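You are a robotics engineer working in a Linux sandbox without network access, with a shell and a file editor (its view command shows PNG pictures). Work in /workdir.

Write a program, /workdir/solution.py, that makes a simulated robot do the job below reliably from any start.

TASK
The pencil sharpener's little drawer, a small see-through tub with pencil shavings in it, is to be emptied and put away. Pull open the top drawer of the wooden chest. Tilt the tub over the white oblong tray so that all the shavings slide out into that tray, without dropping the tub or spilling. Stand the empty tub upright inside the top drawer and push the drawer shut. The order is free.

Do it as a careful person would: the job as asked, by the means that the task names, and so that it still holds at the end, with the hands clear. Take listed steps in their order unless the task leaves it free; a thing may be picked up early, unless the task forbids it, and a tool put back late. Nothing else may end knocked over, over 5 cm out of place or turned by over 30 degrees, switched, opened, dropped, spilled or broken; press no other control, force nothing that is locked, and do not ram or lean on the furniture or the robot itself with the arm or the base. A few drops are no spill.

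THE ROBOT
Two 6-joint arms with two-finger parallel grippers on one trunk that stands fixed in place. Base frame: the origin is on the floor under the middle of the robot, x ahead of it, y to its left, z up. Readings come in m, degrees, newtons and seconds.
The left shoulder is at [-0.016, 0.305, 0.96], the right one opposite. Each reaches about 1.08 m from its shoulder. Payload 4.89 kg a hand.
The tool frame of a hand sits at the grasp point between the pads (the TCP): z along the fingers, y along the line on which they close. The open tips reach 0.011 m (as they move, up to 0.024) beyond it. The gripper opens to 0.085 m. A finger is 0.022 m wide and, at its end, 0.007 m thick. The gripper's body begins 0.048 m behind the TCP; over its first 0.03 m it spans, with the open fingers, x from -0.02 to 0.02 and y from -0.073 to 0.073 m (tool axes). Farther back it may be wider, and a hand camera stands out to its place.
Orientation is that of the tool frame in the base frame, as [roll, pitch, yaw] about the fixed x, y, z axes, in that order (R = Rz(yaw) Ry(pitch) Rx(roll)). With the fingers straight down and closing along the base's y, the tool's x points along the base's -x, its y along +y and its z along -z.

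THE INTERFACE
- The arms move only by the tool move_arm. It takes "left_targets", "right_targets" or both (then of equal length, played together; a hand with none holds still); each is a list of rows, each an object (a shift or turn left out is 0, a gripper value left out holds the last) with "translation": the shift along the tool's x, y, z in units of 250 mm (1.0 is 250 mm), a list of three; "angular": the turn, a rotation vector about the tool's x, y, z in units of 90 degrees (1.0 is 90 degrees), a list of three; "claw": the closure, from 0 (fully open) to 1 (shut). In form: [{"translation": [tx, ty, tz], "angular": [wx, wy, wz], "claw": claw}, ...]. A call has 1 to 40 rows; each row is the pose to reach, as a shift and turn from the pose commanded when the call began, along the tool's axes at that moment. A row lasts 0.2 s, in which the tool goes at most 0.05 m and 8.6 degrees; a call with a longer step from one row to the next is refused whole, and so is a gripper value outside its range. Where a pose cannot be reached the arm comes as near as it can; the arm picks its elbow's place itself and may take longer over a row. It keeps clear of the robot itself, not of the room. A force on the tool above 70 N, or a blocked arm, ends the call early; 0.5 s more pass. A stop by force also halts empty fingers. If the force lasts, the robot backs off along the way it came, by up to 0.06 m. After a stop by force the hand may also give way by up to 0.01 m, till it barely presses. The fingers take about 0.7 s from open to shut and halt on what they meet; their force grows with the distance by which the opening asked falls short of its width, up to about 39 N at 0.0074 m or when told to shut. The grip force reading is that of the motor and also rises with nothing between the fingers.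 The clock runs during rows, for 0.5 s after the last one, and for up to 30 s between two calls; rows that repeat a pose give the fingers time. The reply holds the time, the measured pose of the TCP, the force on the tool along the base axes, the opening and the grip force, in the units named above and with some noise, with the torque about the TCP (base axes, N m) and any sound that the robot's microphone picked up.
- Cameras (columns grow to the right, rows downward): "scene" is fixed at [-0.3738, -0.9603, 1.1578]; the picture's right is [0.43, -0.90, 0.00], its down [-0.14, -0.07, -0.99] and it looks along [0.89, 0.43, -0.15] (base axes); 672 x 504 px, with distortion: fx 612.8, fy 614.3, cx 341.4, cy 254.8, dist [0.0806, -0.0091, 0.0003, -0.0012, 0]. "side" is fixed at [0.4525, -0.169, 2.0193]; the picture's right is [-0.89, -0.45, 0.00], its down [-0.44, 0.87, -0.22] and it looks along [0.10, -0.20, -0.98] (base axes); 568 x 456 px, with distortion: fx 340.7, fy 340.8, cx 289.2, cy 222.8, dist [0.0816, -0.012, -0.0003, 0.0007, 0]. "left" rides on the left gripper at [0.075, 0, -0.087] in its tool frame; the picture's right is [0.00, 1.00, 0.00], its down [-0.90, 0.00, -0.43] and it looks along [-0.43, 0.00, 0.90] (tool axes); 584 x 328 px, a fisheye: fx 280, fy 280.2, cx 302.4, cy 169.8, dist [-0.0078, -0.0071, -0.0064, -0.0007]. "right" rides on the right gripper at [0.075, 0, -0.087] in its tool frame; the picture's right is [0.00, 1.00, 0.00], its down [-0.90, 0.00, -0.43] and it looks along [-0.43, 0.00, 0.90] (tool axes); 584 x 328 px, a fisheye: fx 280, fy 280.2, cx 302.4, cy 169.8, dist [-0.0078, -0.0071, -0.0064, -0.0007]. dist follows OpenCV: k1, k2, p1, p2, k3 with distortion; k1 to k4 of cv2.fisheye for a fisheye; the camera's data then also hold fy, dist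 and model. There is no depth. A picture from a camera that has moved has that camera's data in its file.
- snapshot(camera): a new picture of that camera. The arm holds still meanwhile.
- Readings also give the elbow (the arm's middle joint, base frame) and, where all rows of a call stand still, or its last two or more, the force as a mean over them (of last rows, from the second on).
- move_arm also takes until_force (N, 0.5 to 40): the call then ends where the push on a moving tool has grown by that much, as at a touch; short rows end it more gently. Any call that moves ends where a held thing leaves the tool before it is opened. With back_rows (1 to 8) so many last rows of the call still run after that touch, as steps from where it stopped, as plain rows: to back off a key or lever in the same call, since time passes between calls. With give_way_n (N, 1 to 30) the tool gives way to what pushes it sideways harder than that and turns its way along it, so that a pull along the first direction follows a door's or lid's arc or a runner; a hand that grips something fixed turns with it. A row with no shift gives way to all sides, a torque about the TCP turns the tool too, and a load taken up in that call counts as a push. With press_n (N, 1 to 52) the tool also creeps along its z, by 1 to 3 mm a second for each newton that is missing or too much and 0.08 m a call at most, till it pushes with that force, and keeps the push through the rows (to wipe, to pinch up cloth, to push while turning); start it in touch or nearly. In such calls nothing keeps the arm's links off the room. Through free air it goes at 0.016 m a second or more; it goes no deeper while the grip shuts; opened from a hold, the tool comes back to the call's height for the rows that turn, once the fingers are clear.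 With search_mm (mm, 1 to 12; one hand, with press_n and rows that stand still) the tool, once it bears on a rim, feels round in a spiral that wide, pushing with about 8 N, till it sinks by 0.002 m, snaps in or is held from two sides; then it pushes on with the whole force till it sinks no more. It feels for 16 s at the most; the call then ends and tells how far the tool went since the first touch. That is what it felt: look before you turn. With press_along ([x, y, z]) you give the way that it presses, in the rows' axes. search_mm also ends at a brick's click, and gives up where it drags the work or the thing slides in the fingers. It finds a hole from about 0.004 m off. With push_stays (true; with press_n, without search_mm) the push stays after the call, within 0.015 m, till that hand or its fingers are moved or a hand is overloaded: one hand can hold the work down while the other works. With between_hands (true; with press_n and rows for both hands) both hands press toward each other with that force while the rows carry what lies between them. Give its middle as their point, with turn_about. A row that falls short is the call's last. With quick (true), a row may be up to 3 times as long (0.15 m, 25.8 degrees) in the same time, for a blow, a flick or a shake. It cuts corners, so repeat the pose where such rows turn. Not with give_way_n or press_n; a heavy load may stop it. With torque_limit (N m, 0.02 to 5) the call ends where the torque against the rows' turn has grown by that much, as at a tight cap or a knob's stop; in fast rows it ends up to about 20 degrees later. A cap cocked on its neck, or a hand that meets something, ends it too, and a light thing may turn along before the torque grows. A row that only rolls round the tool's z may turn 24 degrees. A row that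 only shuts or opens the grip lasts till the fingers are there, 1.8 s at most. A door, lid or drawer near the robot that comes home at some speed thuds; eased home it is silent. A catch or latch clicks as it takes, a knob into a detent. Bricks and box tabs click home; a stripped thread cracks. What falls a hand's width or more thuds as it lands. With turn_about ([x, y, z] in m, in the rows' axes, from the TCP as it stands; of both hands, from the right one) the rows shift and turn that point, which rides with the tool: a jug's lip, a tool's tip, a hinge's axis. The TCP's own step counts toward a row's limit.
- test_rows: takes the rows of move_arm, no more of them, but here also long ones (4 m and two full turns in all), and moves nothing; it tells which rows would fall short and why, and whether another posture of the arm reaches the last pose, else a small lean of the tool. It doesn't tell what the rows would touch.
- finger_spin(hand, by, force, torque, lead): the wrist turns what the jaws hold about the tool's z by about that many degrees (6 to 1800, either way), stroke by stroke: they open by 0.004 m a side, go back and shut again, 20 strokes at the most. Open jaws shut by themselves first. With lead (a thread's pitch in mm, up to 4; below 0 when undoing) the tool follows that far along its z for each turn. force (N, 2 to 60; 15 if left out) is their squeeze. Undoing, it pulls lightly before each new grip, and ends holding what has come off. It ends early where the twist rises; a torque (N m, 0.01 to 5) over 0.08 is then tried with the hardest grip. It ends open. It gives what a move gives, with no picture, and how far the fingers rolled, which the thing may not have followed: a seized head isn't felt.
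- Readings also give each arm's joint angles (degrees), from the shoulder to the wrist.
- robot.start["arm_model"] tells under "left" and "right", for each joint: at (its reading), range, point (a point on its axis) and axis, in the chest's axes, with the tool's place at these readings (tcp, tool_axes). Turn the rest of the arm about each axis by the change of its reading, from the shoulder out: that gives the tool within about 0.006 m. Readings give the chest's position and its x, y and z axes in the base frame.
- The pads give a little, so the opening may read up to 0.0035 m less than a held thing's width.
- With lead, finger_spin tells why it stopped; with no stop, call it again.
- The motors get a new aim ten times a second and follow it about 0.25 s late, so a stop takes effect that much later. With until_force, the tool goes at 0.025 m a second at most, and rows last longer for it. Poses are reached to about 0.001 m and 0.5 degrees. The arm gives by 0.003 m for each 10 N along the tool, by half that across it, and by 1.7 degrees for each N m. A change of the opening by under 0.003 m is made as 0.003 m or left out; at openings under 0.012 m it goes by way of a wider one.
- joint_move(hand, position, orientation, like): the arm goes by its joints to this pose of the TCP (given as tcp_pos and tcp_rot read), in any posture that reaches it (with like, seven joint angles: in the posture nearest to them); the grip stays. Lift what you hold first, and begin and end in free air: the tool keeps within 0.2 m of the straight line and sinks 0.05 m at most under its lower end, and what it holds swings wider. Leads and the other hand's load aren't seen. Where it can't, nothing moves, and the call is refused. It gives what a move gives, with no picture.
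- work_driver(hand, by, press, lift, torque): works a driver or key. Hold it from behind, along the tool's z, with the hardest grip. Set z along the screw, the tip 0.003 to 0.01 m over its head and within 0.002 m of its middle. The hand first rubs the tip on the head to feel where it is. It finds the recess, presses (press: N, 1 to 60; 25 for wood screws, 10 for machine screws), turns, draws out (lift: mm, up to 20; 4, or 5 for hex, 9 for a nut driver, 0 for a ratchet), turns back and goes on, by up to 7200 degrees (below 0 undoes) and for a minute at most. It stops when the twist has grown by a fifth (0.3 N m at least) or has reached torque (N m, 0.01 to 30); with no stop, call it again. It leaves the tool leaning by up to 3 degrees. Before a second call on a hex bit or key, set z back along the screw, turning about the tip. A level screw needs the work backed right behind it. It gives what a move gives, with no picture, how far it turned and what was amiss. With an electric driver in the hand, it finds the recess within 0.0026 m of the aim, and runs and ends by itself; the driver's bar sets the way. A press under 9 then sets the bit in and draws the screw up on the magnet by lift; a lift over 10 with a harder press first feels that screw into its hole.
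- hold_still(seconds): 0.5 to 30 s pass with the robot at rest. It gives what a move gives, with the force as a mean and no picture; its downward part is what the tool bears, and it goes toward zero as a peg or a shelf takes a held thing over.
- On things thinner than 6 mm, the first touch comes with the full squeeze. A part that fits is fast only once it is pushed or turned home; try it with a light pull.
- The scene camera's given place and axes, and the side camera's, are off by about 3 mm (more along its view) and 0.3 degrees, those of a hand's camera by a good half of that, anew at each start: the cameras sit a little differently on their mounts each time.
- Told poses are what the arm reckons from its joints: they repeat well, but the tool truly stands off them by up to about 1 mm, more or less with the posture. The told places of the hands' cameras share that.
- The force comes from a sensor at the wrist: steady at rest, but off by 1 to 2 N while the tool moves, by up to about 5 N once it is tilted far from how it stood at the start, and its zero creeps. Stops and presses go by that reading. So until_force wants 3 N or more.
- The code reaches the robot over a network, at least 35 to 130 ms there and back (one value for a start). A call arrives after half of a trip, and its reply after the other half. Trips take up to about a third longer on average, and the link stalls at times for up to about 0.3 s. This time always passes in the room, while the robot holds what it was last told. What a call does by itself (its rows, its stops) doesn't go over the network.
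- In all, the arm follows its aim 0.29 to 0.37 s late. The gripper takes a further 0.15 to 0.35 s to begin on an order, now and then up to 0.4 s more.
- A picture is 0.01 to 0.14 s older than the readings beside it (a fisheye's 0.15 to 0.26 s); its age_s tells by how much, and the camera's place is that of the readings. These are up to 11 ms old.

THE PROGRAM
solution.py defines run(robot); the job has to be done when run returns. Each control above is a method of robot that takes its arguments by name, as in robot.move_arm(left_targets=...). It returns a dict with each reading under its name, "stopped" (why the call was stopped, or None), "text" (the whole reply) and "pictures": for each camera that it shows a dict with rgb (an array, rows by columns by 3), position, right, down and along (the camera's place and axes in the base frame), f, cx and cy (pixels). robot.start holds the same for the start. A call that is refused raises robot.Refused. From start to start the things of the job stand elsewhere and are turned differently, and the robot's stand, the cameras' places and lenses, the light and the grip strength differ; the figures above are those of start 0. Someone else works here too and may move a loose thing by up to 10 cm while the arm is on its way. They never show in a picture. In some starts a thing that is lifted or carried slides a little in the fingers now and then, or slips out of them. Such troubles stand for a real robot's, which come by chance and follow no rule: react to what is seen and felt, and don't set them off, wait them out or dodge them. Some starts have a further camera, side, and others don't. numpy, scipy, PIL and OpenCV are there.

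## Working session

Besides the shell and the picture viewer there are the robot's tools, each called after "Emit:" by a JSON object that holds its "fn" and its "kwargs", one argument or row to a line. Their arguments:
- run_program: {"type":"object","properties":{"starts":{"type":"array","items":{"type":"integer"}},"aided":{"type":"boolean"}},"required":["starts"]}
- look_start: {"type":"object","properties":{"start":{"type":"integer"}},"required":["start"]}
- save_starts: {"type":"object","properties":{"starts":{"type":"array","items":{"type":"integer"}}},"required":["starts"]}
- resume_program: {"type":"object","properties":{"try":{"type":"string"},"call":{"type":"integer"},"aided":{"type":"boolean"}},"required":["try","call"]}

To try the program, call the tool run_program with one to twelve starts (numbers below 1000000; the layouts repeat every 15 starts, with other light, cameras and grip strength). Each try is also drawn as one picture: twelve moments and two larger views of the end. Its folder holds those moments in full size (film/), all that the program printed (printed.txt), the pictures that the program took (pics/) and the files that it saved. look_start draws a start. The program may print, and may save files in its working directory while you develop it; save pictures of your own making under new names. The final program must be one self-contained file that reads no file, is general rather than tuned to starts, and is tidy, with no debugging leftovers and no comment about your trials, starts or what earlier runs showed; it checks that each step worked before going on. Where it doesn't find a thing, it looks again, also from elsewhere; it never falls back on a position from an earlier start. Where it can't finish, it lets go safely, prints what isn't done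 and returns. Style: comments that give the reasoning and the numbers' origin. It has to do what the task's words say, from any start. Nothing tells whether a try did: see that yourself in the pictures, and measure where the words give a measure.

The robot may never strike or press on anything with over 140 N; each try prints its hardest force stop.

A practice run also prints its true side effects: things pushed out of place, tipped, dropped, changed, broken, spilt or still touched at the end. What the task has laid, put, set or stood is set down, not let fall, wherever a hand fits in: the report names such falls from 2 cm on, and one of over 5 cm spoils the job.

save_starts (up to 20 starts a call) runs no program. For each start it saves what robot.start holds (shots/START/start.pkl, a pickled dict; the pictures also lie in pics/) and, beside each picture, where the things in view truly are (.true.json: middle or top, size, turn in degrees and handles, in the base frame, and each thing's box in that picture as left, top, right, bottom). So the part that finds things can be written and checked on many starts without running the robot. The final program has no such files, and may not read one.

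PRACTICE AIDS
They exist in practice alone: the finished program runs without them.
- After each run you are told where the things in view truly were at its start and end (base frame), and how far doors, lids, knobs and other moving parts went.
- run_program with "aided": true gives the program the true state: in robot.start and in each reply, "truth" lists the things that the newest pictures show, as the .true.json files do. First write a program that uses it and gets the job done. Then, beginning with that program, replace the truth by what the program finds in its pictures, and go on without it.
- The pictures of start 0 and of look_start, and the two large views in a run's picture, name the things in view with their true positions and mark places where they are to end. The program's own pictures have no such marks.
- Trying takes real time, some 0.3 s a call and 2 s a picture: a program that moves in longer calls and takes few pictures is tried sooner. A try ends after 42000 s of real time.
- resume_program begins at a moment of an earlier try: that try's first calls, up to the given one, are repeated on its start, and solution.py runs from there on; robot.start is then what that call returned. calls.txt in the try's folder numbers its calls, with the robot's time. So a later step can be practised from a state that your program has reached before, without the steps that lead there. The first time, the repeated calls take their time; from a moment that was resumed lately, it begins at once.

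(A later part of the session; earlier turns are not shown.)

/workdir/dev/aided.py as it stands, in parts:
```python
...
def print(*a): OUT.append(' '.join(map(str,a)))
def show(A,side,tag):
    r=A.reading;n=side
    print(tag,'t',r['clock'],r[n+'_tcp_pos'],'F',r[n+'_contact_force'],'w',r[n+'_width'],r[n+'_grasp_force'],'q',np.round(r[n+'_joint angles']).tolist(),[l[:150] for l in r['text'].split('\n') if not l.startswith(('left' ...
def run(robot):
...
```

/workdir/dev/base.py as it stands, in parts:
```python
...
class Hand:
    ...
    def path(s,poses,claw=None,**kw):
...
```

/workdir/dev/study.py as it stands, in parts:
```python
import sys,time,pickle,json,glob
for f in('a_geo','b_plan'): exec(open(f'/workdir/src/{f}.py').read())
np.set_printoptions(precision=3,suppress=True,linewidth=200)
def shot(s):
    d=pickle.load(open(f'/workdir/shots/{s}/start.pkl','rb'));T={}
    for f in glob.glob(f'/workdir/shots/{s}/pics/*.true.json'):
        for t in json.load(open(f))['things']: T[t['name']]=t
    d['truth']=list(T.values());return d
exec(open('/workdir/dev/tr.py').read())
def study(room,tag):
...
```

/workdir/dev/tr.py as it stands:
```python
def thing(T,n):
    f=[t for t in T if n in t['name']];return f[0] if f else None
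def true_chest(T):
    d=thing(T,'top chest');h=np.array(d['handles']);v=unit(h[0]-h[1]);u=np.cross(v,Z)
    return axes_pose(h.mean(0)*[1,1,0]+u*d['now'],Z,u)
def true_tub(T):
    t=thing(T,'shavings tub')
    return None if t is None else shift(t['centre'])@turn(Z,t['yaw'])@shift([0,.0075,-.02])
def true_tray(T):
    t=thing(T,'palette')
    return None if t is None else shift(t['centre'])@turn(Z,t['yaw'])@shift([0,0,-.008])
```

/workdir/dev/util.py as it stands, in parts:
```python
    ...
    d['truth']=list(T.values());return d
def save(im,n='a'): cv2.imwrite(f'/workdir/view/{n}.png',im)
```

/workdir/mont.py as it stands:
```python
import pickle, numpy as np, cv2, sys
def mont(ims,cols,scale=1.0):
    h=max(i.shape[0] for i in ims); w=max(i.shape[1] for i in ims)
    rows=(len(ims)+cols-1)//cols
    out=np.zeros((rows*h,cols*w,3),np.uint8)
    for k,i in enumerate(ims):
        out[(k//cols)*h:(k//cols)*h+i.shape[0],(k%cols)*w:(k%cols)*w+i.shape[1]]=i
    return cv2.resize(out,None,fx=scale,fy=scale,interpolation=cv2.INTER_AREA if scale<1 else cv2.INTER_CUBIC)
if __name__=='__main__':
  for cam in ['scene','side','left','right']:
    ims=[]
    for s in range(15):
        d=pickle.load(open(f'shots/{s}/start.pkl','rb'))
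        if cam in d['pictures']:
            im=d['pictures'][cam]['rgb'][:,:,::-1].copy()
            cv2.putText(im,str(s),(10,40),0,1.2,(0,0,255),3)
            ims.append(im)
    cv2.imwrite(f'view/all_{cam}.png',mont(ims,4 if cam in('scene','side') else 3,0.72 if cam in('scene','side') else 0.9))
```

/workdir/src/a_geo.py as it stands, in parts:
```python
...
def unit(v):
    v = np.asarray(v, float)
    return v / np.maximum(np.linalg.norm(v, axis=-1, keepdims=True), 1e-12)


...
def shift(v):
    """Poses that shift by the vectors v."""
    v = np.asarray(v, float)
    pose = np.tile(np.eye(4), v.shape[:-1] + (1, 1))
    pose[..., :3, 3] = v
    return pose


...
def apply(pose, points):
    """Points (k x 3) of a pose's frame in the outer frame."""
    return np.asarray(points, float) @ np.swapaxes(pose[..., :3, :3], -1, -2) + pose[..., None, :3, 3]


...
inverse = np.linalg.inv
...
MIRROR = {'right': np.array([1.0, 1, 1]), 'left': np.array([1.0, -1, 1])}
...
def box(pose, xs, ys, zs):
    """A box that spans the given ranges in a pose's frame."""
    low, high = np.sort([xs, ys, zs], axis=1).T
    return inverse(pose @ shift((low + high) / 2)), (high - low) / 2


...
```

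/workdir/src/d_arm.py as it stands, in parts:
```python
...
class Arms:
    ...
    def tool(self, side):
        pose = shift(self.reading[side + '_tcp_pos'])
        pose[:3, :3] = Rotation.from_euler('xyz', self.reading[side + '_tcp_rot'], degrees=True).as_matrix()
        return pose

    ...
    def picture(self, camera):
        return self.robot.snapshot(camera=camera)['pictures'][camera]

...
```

View /workdir/view/a.png

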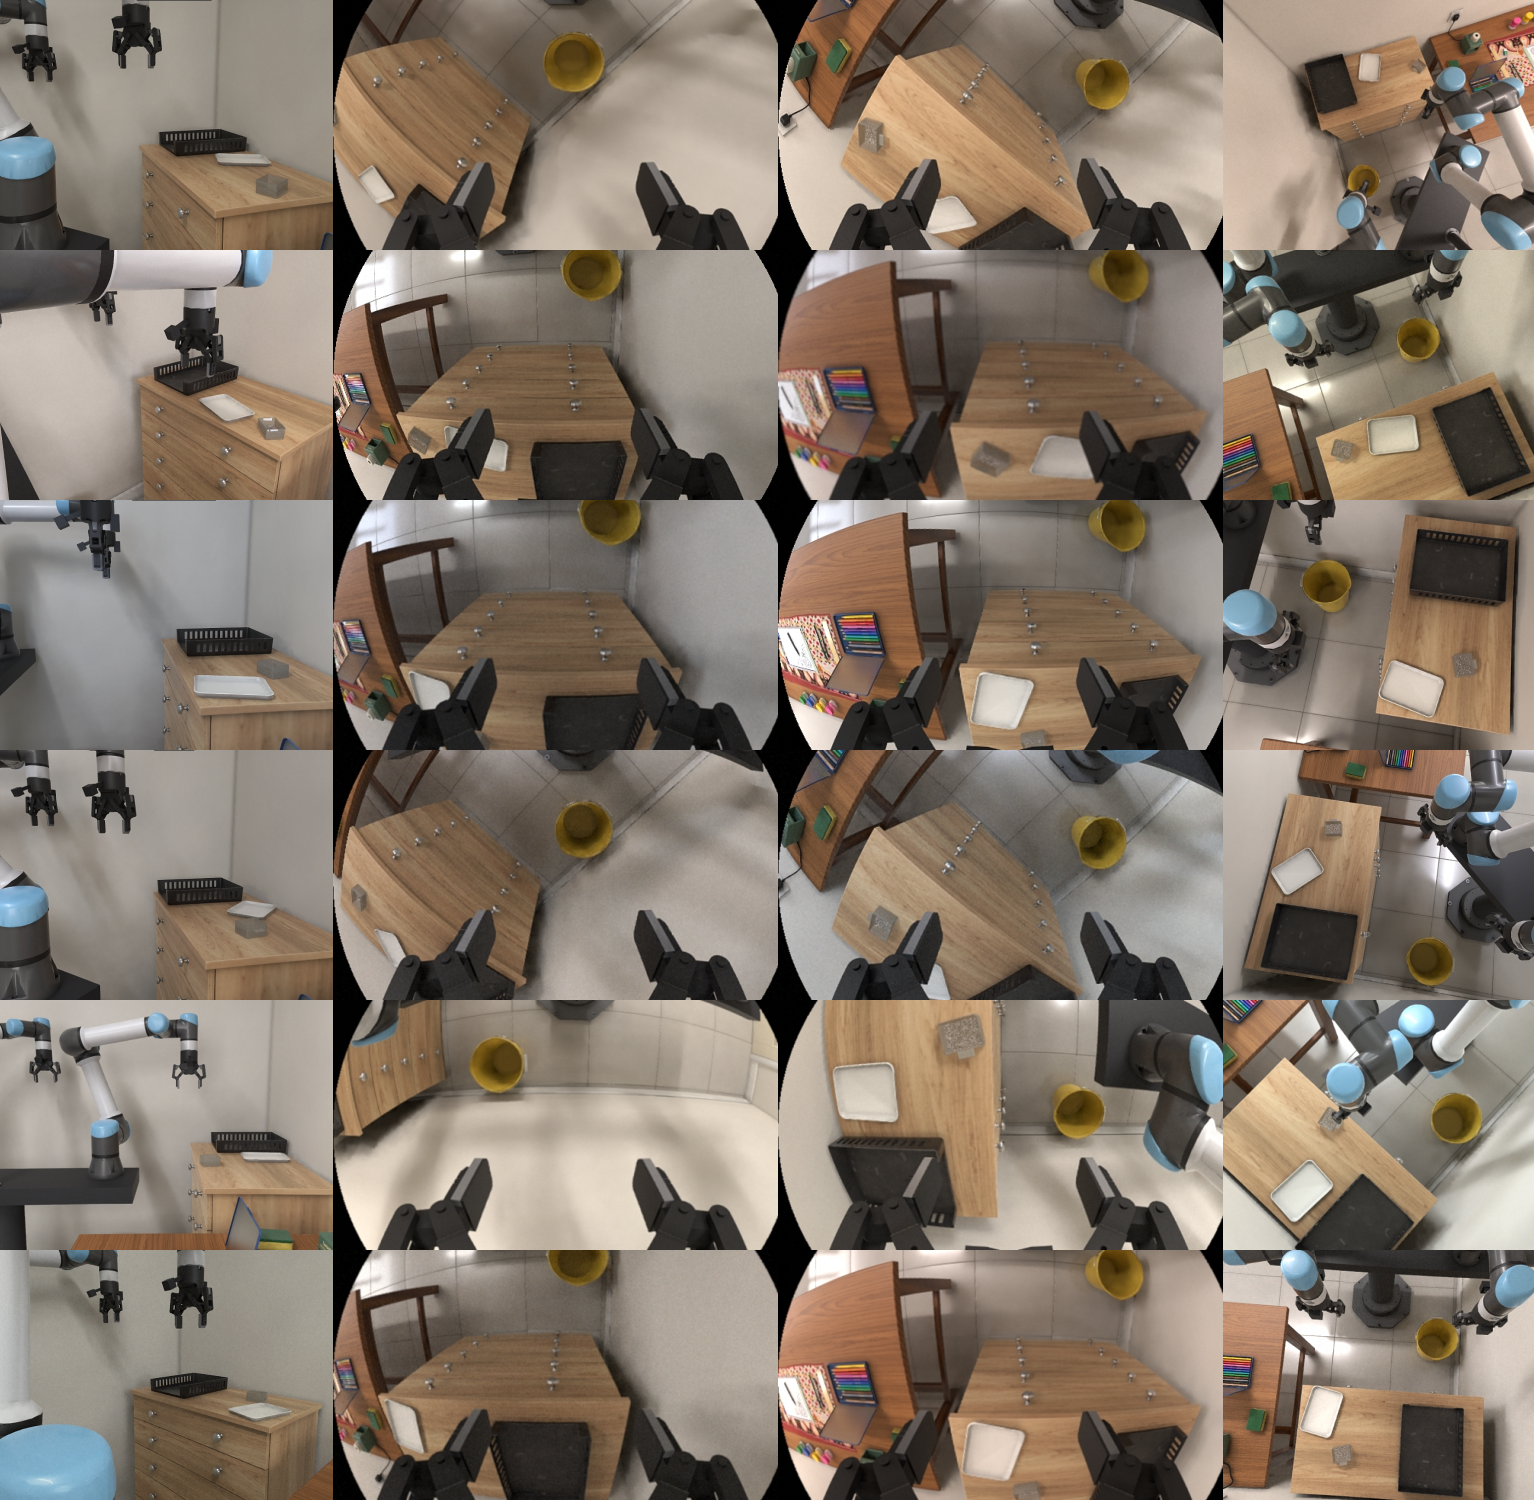

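```bash
cd /workdir && cat > src/c_see.py <<'E'
# -------------------------------------------------------------------- seeing
class View:
    """A picture, its camera, and its colours as logarithms, which shade and exposure only shift."""

    def __init__(self, picture):
        self.place = np.array(picture['position'], float)
        self.axes = np.array([picture[k] for k in ('right', 'down', 'along')], float)
        self.focal = np.array([picture['f'], picture.get('fy', picture['f'])])
        self.centre = np.array([picture['cx'], picture['cy']])
        self.lens = np.array(picture.get('dist', np.zeros(5)), float)
        self.fisheye = picture.get('model') == 'fisheye'
        self.rgb = np.asarray(picture['rgb'], np.float32)
        r, g, b = np.log(cv2.GaussianBlur(self.rgb, (0, 0), 0.7) + 6).transpose(2, 0, 1)
        self.light, self.warmth, self.green = (r + g + b) / 3, r - b, g - (r + b) / 2

    def pixels(self, points):
        """Where points show, by OpenCV's two lens models."""
        x, y, z = np.moveaxis((points - self.place) @ self.axes.T, -1, 0)
        k = self.lens
        if self.fisheye:
            r = np.hypot(x, y) + 1e-12
            angle = np.arctan2(r, z)
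            scale = np.where(angle < 1.3, angle * np.polyval([*k[::-1], 1], angle ** 2), 9) / r
            u, v = x * scale, y * scale
        else:
            x, y = x / np.maximum(z, 1e-6), y / np.maximum(z, 1e-6)
            r2 = np.minimum(x * x + y * y, 2.5)
            scale = np.polyval([k[4], k[1], k[0], 1], r2) + np.clip(2 * (k[2] * y + k[3] * x), -0.1, 0.1)
            u, v = x * scale + k[3] * r2, y * scale + k[2] * r2
        return self.centre + self.focal * np.stack([u, v], -1)

    def rays(self, pixels):
        matrix = np.array([[self.focal[0], 0, self.centre[0]], [0, self.focal[1], self.centre[1]], [0, 0, 1]])
        undo = cv2.fisheye.undistortPoints if self.fisheye else cv2.undistortPoints
        flat = undo(np.array(pixels, float).reshape(-1, 1, 2), matrix, self.lens).reshape(np.shape(pixels))
        return unit(flat @ self.axes[:2] + self.axes[2])


E
cat > dev/lib.py <<'E'
import sys,time,pickle,json,glob
sys.path.insert(0,'/workdir')
from mont import mont
for f in('a_geo','b_plan','c_see'): exec(compile(open(f'/workdir/src/{f}.py').read(),f'/workdir/src/{f}.py','exec'))
exec(open('/workdir/dev/tr.py').read())
np.set_printoptions(precision=3,suppress=True,linewidth=200)
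def shot(s):
    d=pickle.load(open(f'/workdir/shots/{s}/start.pkl','rb'));T={}
    for f in glob.glob(f'/workdir/shots/{s}/pics/*.true.json'):
        for t in json.load(open(f))['things']: T[t['name']]=t
    d['truth']=list(T.values());return d
def save(im,n='a'): cv2.imwrite(f'/workdir/view/{n}.png',im)
def bgr(v,k=1): return cv2.resize(np.clip(v.rgb[:,:,::-1],0,255).astype(np.uint8),None,fx=k,fy=k,interpolation=cv2.INTER_CUBIC)
def gray(a,lo,hi): return cv2.cvtColor(np.clip((np.nan_to_num(a)-lo)/(hi-lo)*255,0,255).astype(np.uint8),cv2.COLOR_GRAY2BGR)
def label(im,t): cv2.putText(im,str(t),(5,18),0,.55,(0,0,255),2);return im
def tool_of(r,side):
    pose = shift(r[side + '_tcp_pos']);pose[:3, :3] = Rotation.from_euler('xyz', r[side + '_tcp_rot'], degrees=True).as_matrix();return pose
def log(run): return pickle.load(open(f'/workdir/runs/{run}/log.pkl','rb'))
RUNS=[f'005_start{s}' for s in[1,2,3,5,6,7,8,9,10,11,12,14]]+[f'004_start{s}' for s in(0,2,4)]
E
cat > dev/t.py <<'E'
import sys;sys.path.insert(0,'/workdir/dev')
from lib import *
def hits(v,b,R):
    o=apply(b[0],[v.place])[0];d=R@b[0][:3,:3].T
    t=np.sort(np.stack([(-b[1]-o)/d,(b[1]-o)/d]),0);return (t[0].max(-1)<t[1].min(-1))&(t[1].min(-1)>0)
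H=np.zeros((500,900,3),np.float32);rows=[]
for s in range(20):
    d=shot(s);C=true_chest(d['truth'])
    for c,p in d['pictures'].items():
        v=View(p);h,w=v.light.shape;uv=np.stack(np.meshgrid(np.arange(0,w,3),np.arange(0,h,3)),-1);R=v.rays(uv)
        m=hits(v,box(C,(.024,.46),(-.39,.39),(0.02,.84)),R);L,a,b=[cv2.GaussianBlur(x,(0,0),1.5)[::3,::3] for x in(v.light,v.warmth,v.green)]
        ok=L>np.log(50)
        a0=np.percentile(a[ok],20);b0=np.median(b[ok&(abs(a-a0)<.05)])
        rows.append([s,a0,b0,*np.percentile(a[m&ok]-a0,[30,50,90]),*np.percentile(b[m&ok]-b0,[10,50,90])])
        for k,mm in((1,m&ok),(2,~m&ok)):
            np.add.at(H[...,k],(np.clip(300-(b[mm]-b0)*1000,0,499).astype(int),np.clip(150+(a[mm]-a0)*500,0,899).astype(int)),1)
rows=np.array(rows);print(rows.min(0),np.median(rows,0),rows.max(0),sep='\n')
im=np.clip(np.log1p(H)*50,0,255).astype(np.uint8)
for x in np.arange(0,1.5,.1): cv2.circle(im,(int(150+x*500),300),2,(255,255,255),-1)
for y in(-.1,.1,.2): cv2.circle(im,(150,int(300-y*1000)),2,(255,255,255),-1)
save(im)
E
python3 dev/t.py
```

```text
[ 0.    -0.228 -0.022  0.06   0.328  0.394 -0.005  0.013  0.026]
[9.5   0.09  0.005 0.348 0.39  0.439 0.005 0.024 0.036]
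[19.     0.189  0.049  0.401  0.424  0.797  0.013  0.034  0.043]
```

View /workdir/view/a.png

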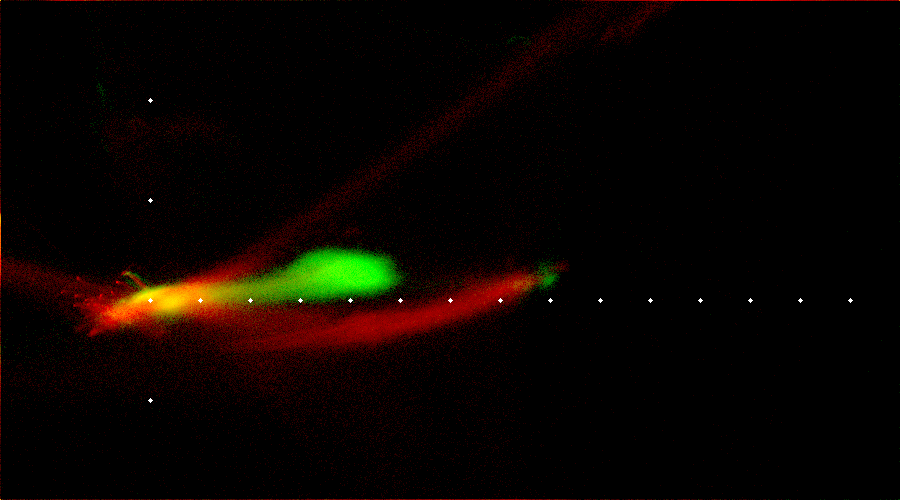

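```bash
cd /workdir; cat > dev/t.py <<'E'
import sys;sys.path.insert(0,'/workdir/dev')
from lib import *
ims=[]
for run in RUNS:
    for t,c,p,r in log(run):
        if t=='pre' and c in MIRROR:
            v=View(p);sl=np.s_[70:250,200:400]
            lin=(cv2.GaussianBlur(v.rgb,(0,0),.7))
            a0=np.percentile(v.warmth[v.light>4.2],3)
            ch=lin[...,0]-lin[...,2]*np.exp(a0)
            ims.append(np.hstack([label(bgr(v)[sl].copy(),run[9:]),gray(v.warmth[sl]-a0,0,.5),gray(ch[sl],0,80)]));break
save(mont(ims,3,1))
ims=[]
for run in RUNS[:12]:
    L=[label(bgr(View(p)),run[9:]) for t,c,p,r in log(run) if t=='over']
    ims.append(L[0])
save(mont(ims,3,1),'b')
E
python3 dev/t.py
```

```text
(no output)
```

View /workdir/view/a.png

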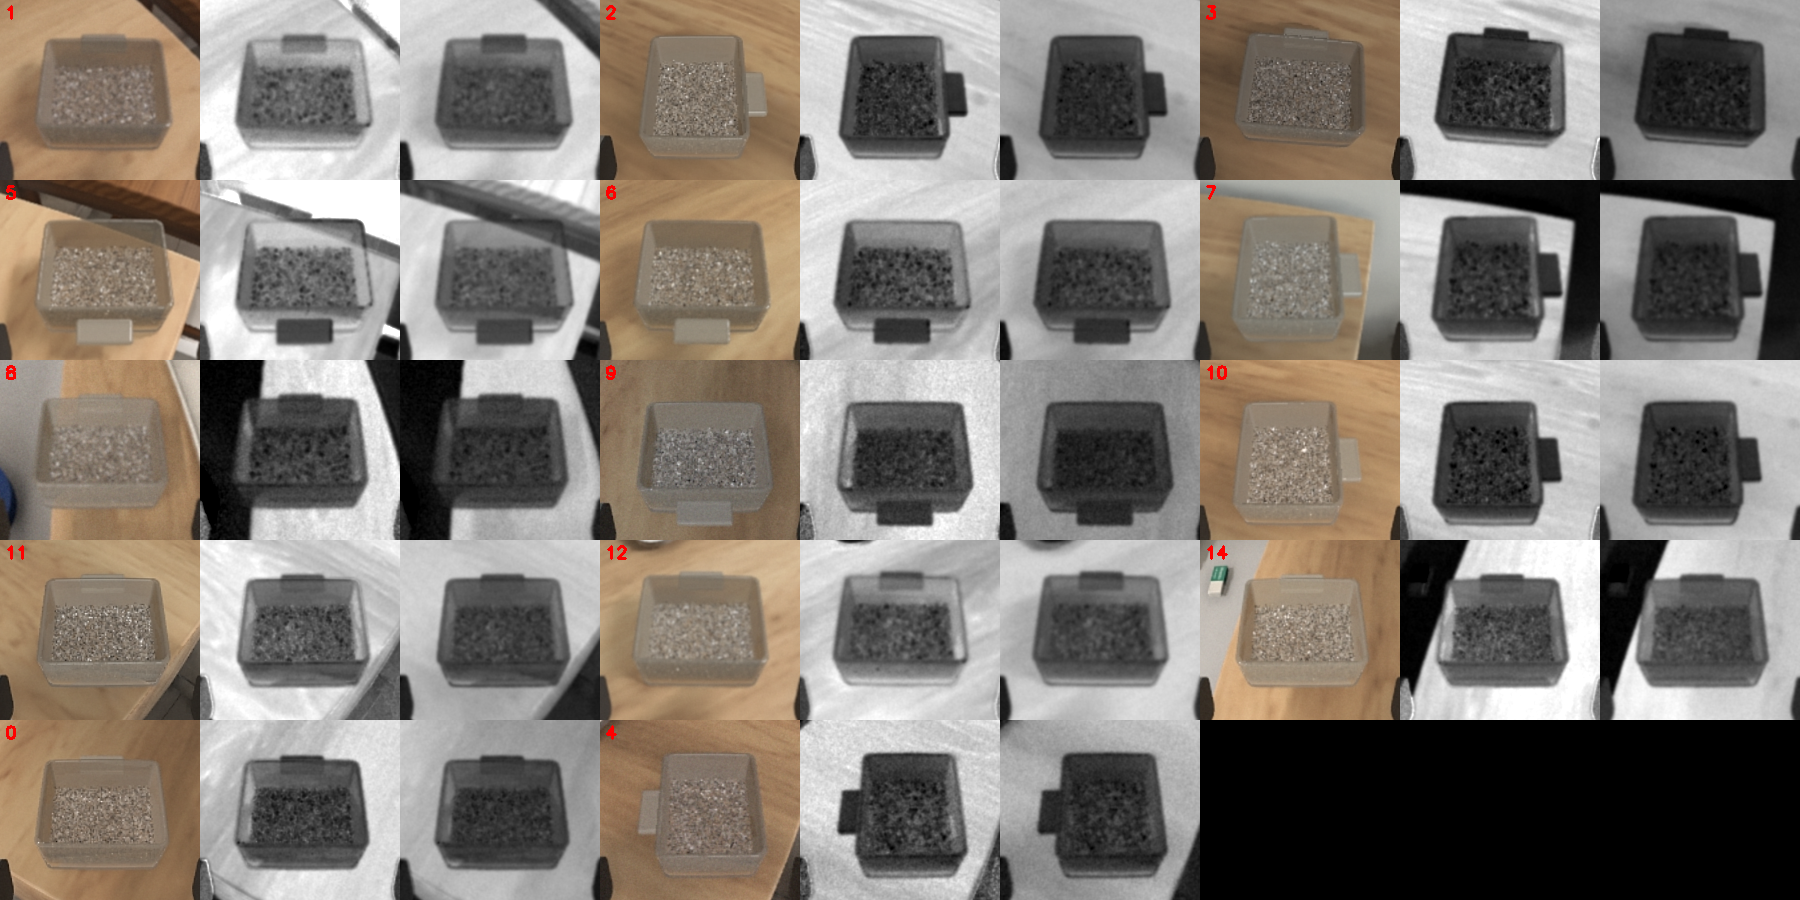

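View /workdir/view/b.png

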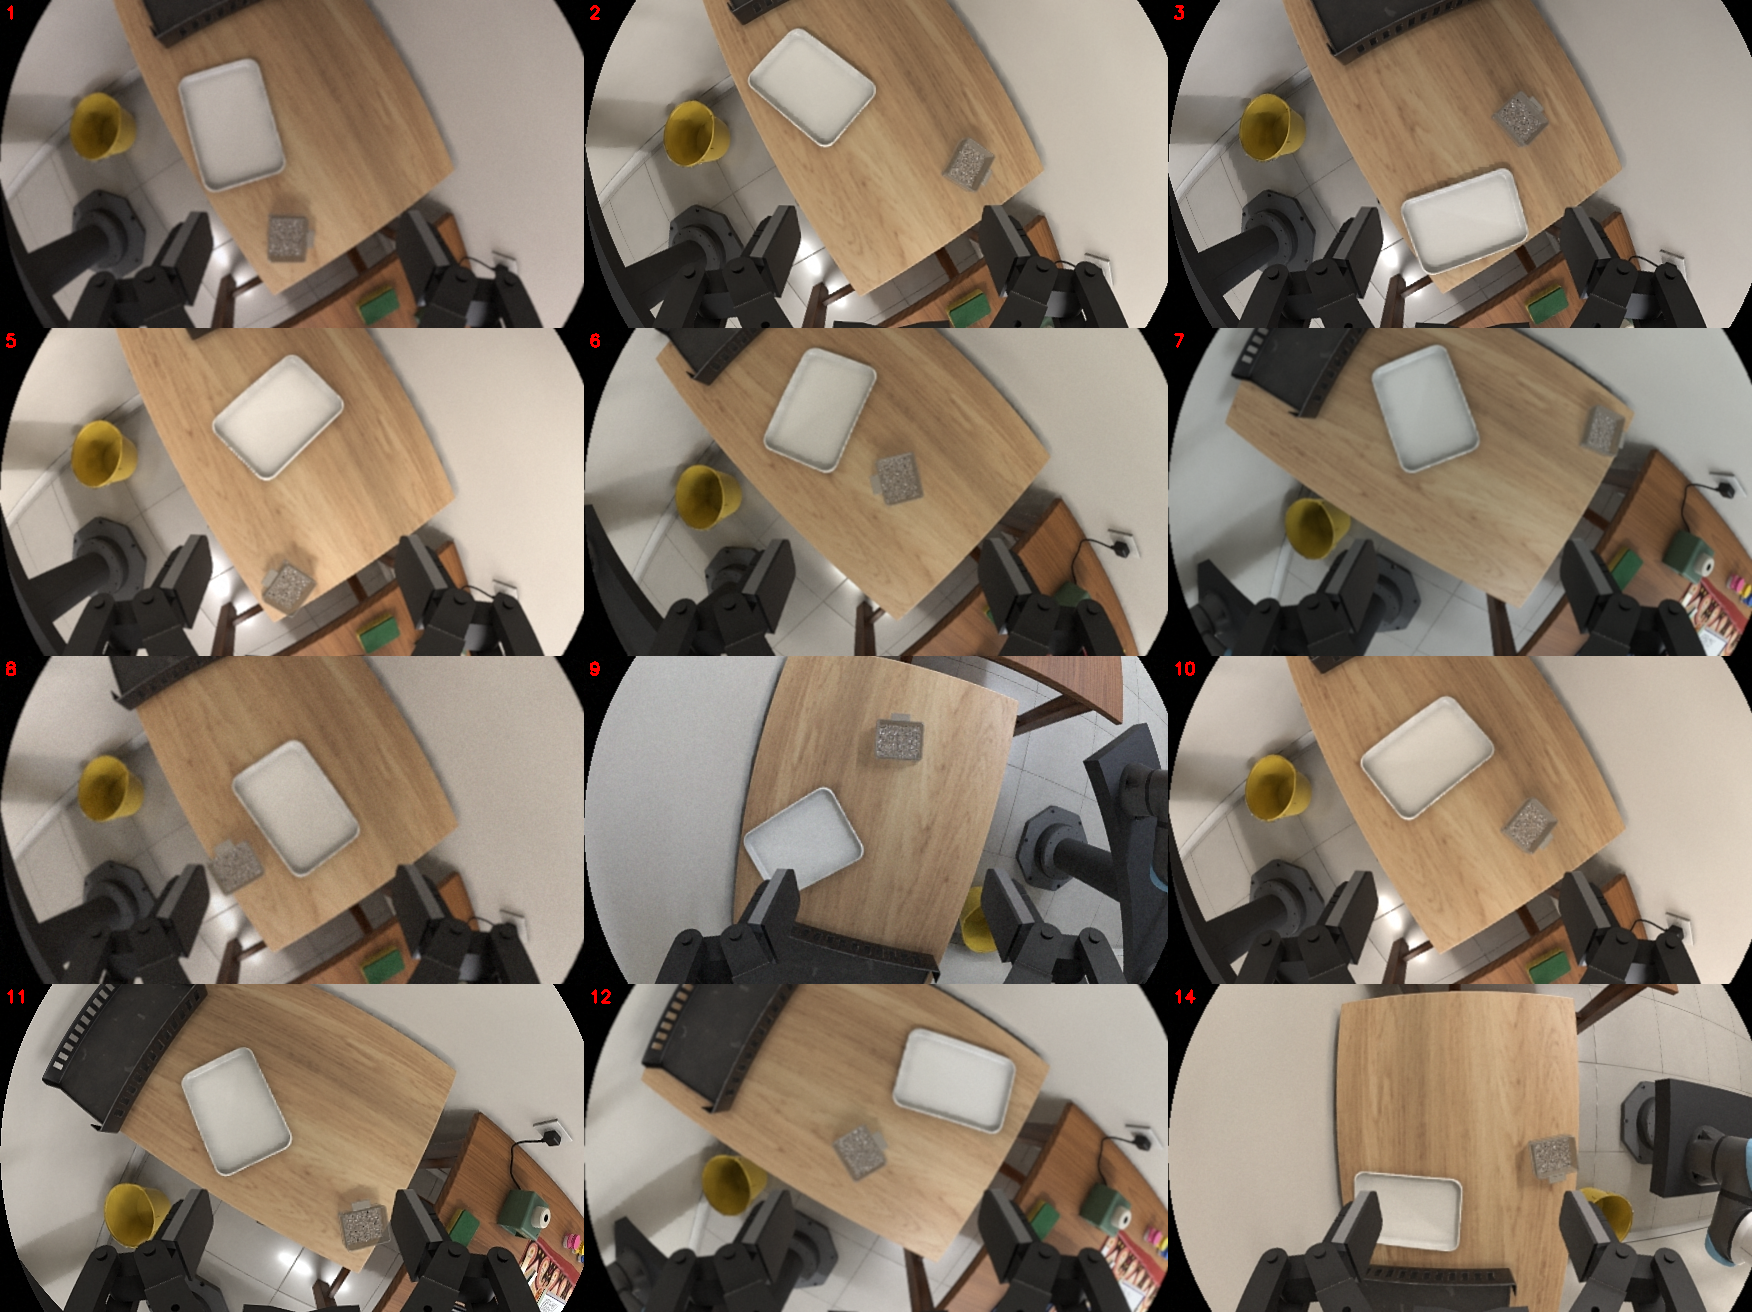

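```bash
cd /workdir && cat > dev/t.py <<'E'
import sys;sys.path.insert(0,'/workdir/dev')
from lib import *
S=set()
for s in range(20):
    d=shot(s)
    for c in MIRROR:
        p=d['pictures'][c];S.add((p['f'],p['cx'],p['cy'],p['rgb'].shape,p['model']))
        v=View(p);T=tool_of(d,c)
        if s<4: print(apply(inverse(T),[v.place]).round(4)*1000,(v.axes@T[:3,:3]).round(4).ravel())
print(S)
for run in RUNS[:6]:
    o=[]
    for t,c,p,r in log(run):
        if c=='right':
            v=View(p);w=v.warmth[v.light>4.0];h,e=np.histogram(w,np.arange(-.15,.26,.01));h=ndimage.gaussian_filter1d(h*1.,1.5);o.append(f'{t}:{e[h.argmax()]:.2f}/{np.median(w[w>.3]) if (w>.3).any() else 0:.2f}')
    print(run,*o)
E
python3 dev/t.py
```

```text
[[ 74.3   0.6 -87.2]] [ 0.     1.    -0.    -0.903  0.    -0.429 -0.429  0.     0.903]
[[ 74.7   0.2 -87.9]] [ 0.001  1.     0.001 -0.903  0.001 -0.429 -0.429 -0.001  0.903]
[[ 74.4  -0.4 -87.3]] [ 0.     1.     0.    -0.903  0.001 -0.429 -0.429  0.     0.903]
[[ 74.8  -0.6 -88.1]] [ 0.001  1.    -0.    -0.903  0.    -0.429 -0.429  0.001  0.903]
[[ 74.    0.6 -87.2]] [ 0.001  1.     0.    -0.903  0.001 -0.429 -0.429  0.     0.903]
[[ 74.    0.  -88.2]] [ 0.     1.     0.001 -0.903  0.001 -0.43  -0.43  -0.001  0.903]
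[[ 75.4  -1.1 -87.4]] [-0.001  1.     0.001 -0.903 -0.    -0.43  -0.43  -0.001  0.903]
[[ 75.7  -0.6 -88. ]] [-0.001  1.     0.001 -0.903 -0.001 -0.43  -0.43  -0.001  0.903]
{(280.0, 302.4, 169.8, (328, 584, 3), 'fisheye')}
005_start1 over:0.11/0.53 over:0.11/0.53 in:0.08/0.50 pre:0.10/0.49 pre2:0.11/0.49 at:0.20/0.47 h0:0.20/0.48 h1:0.19/0.50 h2:0.11/0.51 h60:0.11/0.52 h105:0.12/0.48 h120:0.12/0.45 h130:0.11/0.45 hb55:0.11/0.52 hb0:0.11/0.51 hd0:0.08/0.51 hd1:0.06/0.51 hd2:0.06/0.50 hr0:0.06/0.51 hr1:0.07/0.51 hpile:0.09/0.51
005_start2 over:0.11/0.51 over:0.11/0.52 in:0.06/0.50 pre:0.11/0.51 pre2:0.11/0.52 at:0.11/0.51 h0:0.11/0.51 h1:0.11/0.52 h2:0.09/0.53 h60:0.11/0.52 h105:0.12/0.45 h120:0.12/0.38 h130:0.12/0.36 hb55:0.12/0.52 hb0:0.09/0.52 hd0:0.10/0.52 hd1:0.04/0.52 hd2:0.04/0.52 hr0:0.05/0.52 hr1:0.10/0.52 hpile:0.10/0.51
005_start3 over:0.08/0.50 over:0.09/0.49 in:0.04/0.48 pre:0.09/0.50 pre2:0.09/0.50 at:0.09/0.50 h0:0.09/0.50 h1:0.09/0.50 h2:0.06/0.48 h60:0.08/0.48 h105:0.08/0.39 h120:0.08/0.37 h130:0.08/0.43 hb55:0.09/0.48 hb0:0.06/0.49 hd0:0.06/0.49 hd1:0.04/0.49 hd2:0.04/0.50 hr0:0.04/0.50 hr1:0.05/0.49 hpile:0.07/0.49
005_start5 over:0.13/0.52 over:0.13/0.52
005_start6 over:0.11/0.52 over:0.11/0.52 in:0.08/0.50 pre:0.12/0.49 pre2:0.11/0.50 at:0.11/0.51 h0:0.12/0.50 h1:0.12/0.51 h2:0.11/0.51 h60:0.11/0.52 h105:0.11/0.46 h120:0.11/0.49 h130:0.11/0.51 hb55:0.11/0.51 hb0:0.11/0.51 hd0:0.08/0.50 hd1:0.07/0.52 hd2:0.07/0.50 hr0:0.07/0.51 hr1:0.08/0.50 hpile:0.10/0.50
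005_start7 over:0.01/0.42 over:0.01/0.42 k0:0.02/0.41 k1:0.02/0.40 k2:0.02/0.39 k3:0.03/0.38 k4:0.02/0.40 in:-0.02/0.42 pre:0.02/0.42 pre2:0.02/0.43 at:0.02/0.43 h0:0.02/0.43 h1:0.02/0.44 h2:0.02/0.42 h60:0.03/0.41 h105:0.02/0.35 h120:0.02/0.33 h130:0.03/0.35 hb55:0.03/0.40 hb0:0.02/0.41 hd0:0.00/0.43 hd1:-0.04/0.43 hd2:-0.04/0.43 hr0:-0.01/0.43 hr1:0.00/0.43 hpile:0.02/0.41 k5:0.02/0.40 k6:0.02/0.40
```

```bash
cd /workdir && cat > dev/t.py <<'E'
import sys;sys.path.insert(0,'/workdir/dev')
from lib import *
ims=[]
for run in [RUNS[i] for i in(0,4,7,11)]:
    for t,c,p,r in log(run):
        if t in('k1','k4','in') and c in MIRROR:
            ims.append(label(bgr(View(p)),run[9:]+t))
save(mont(ims,3,1))
E
python3 dev/t.py
```

```text
(no output)
```

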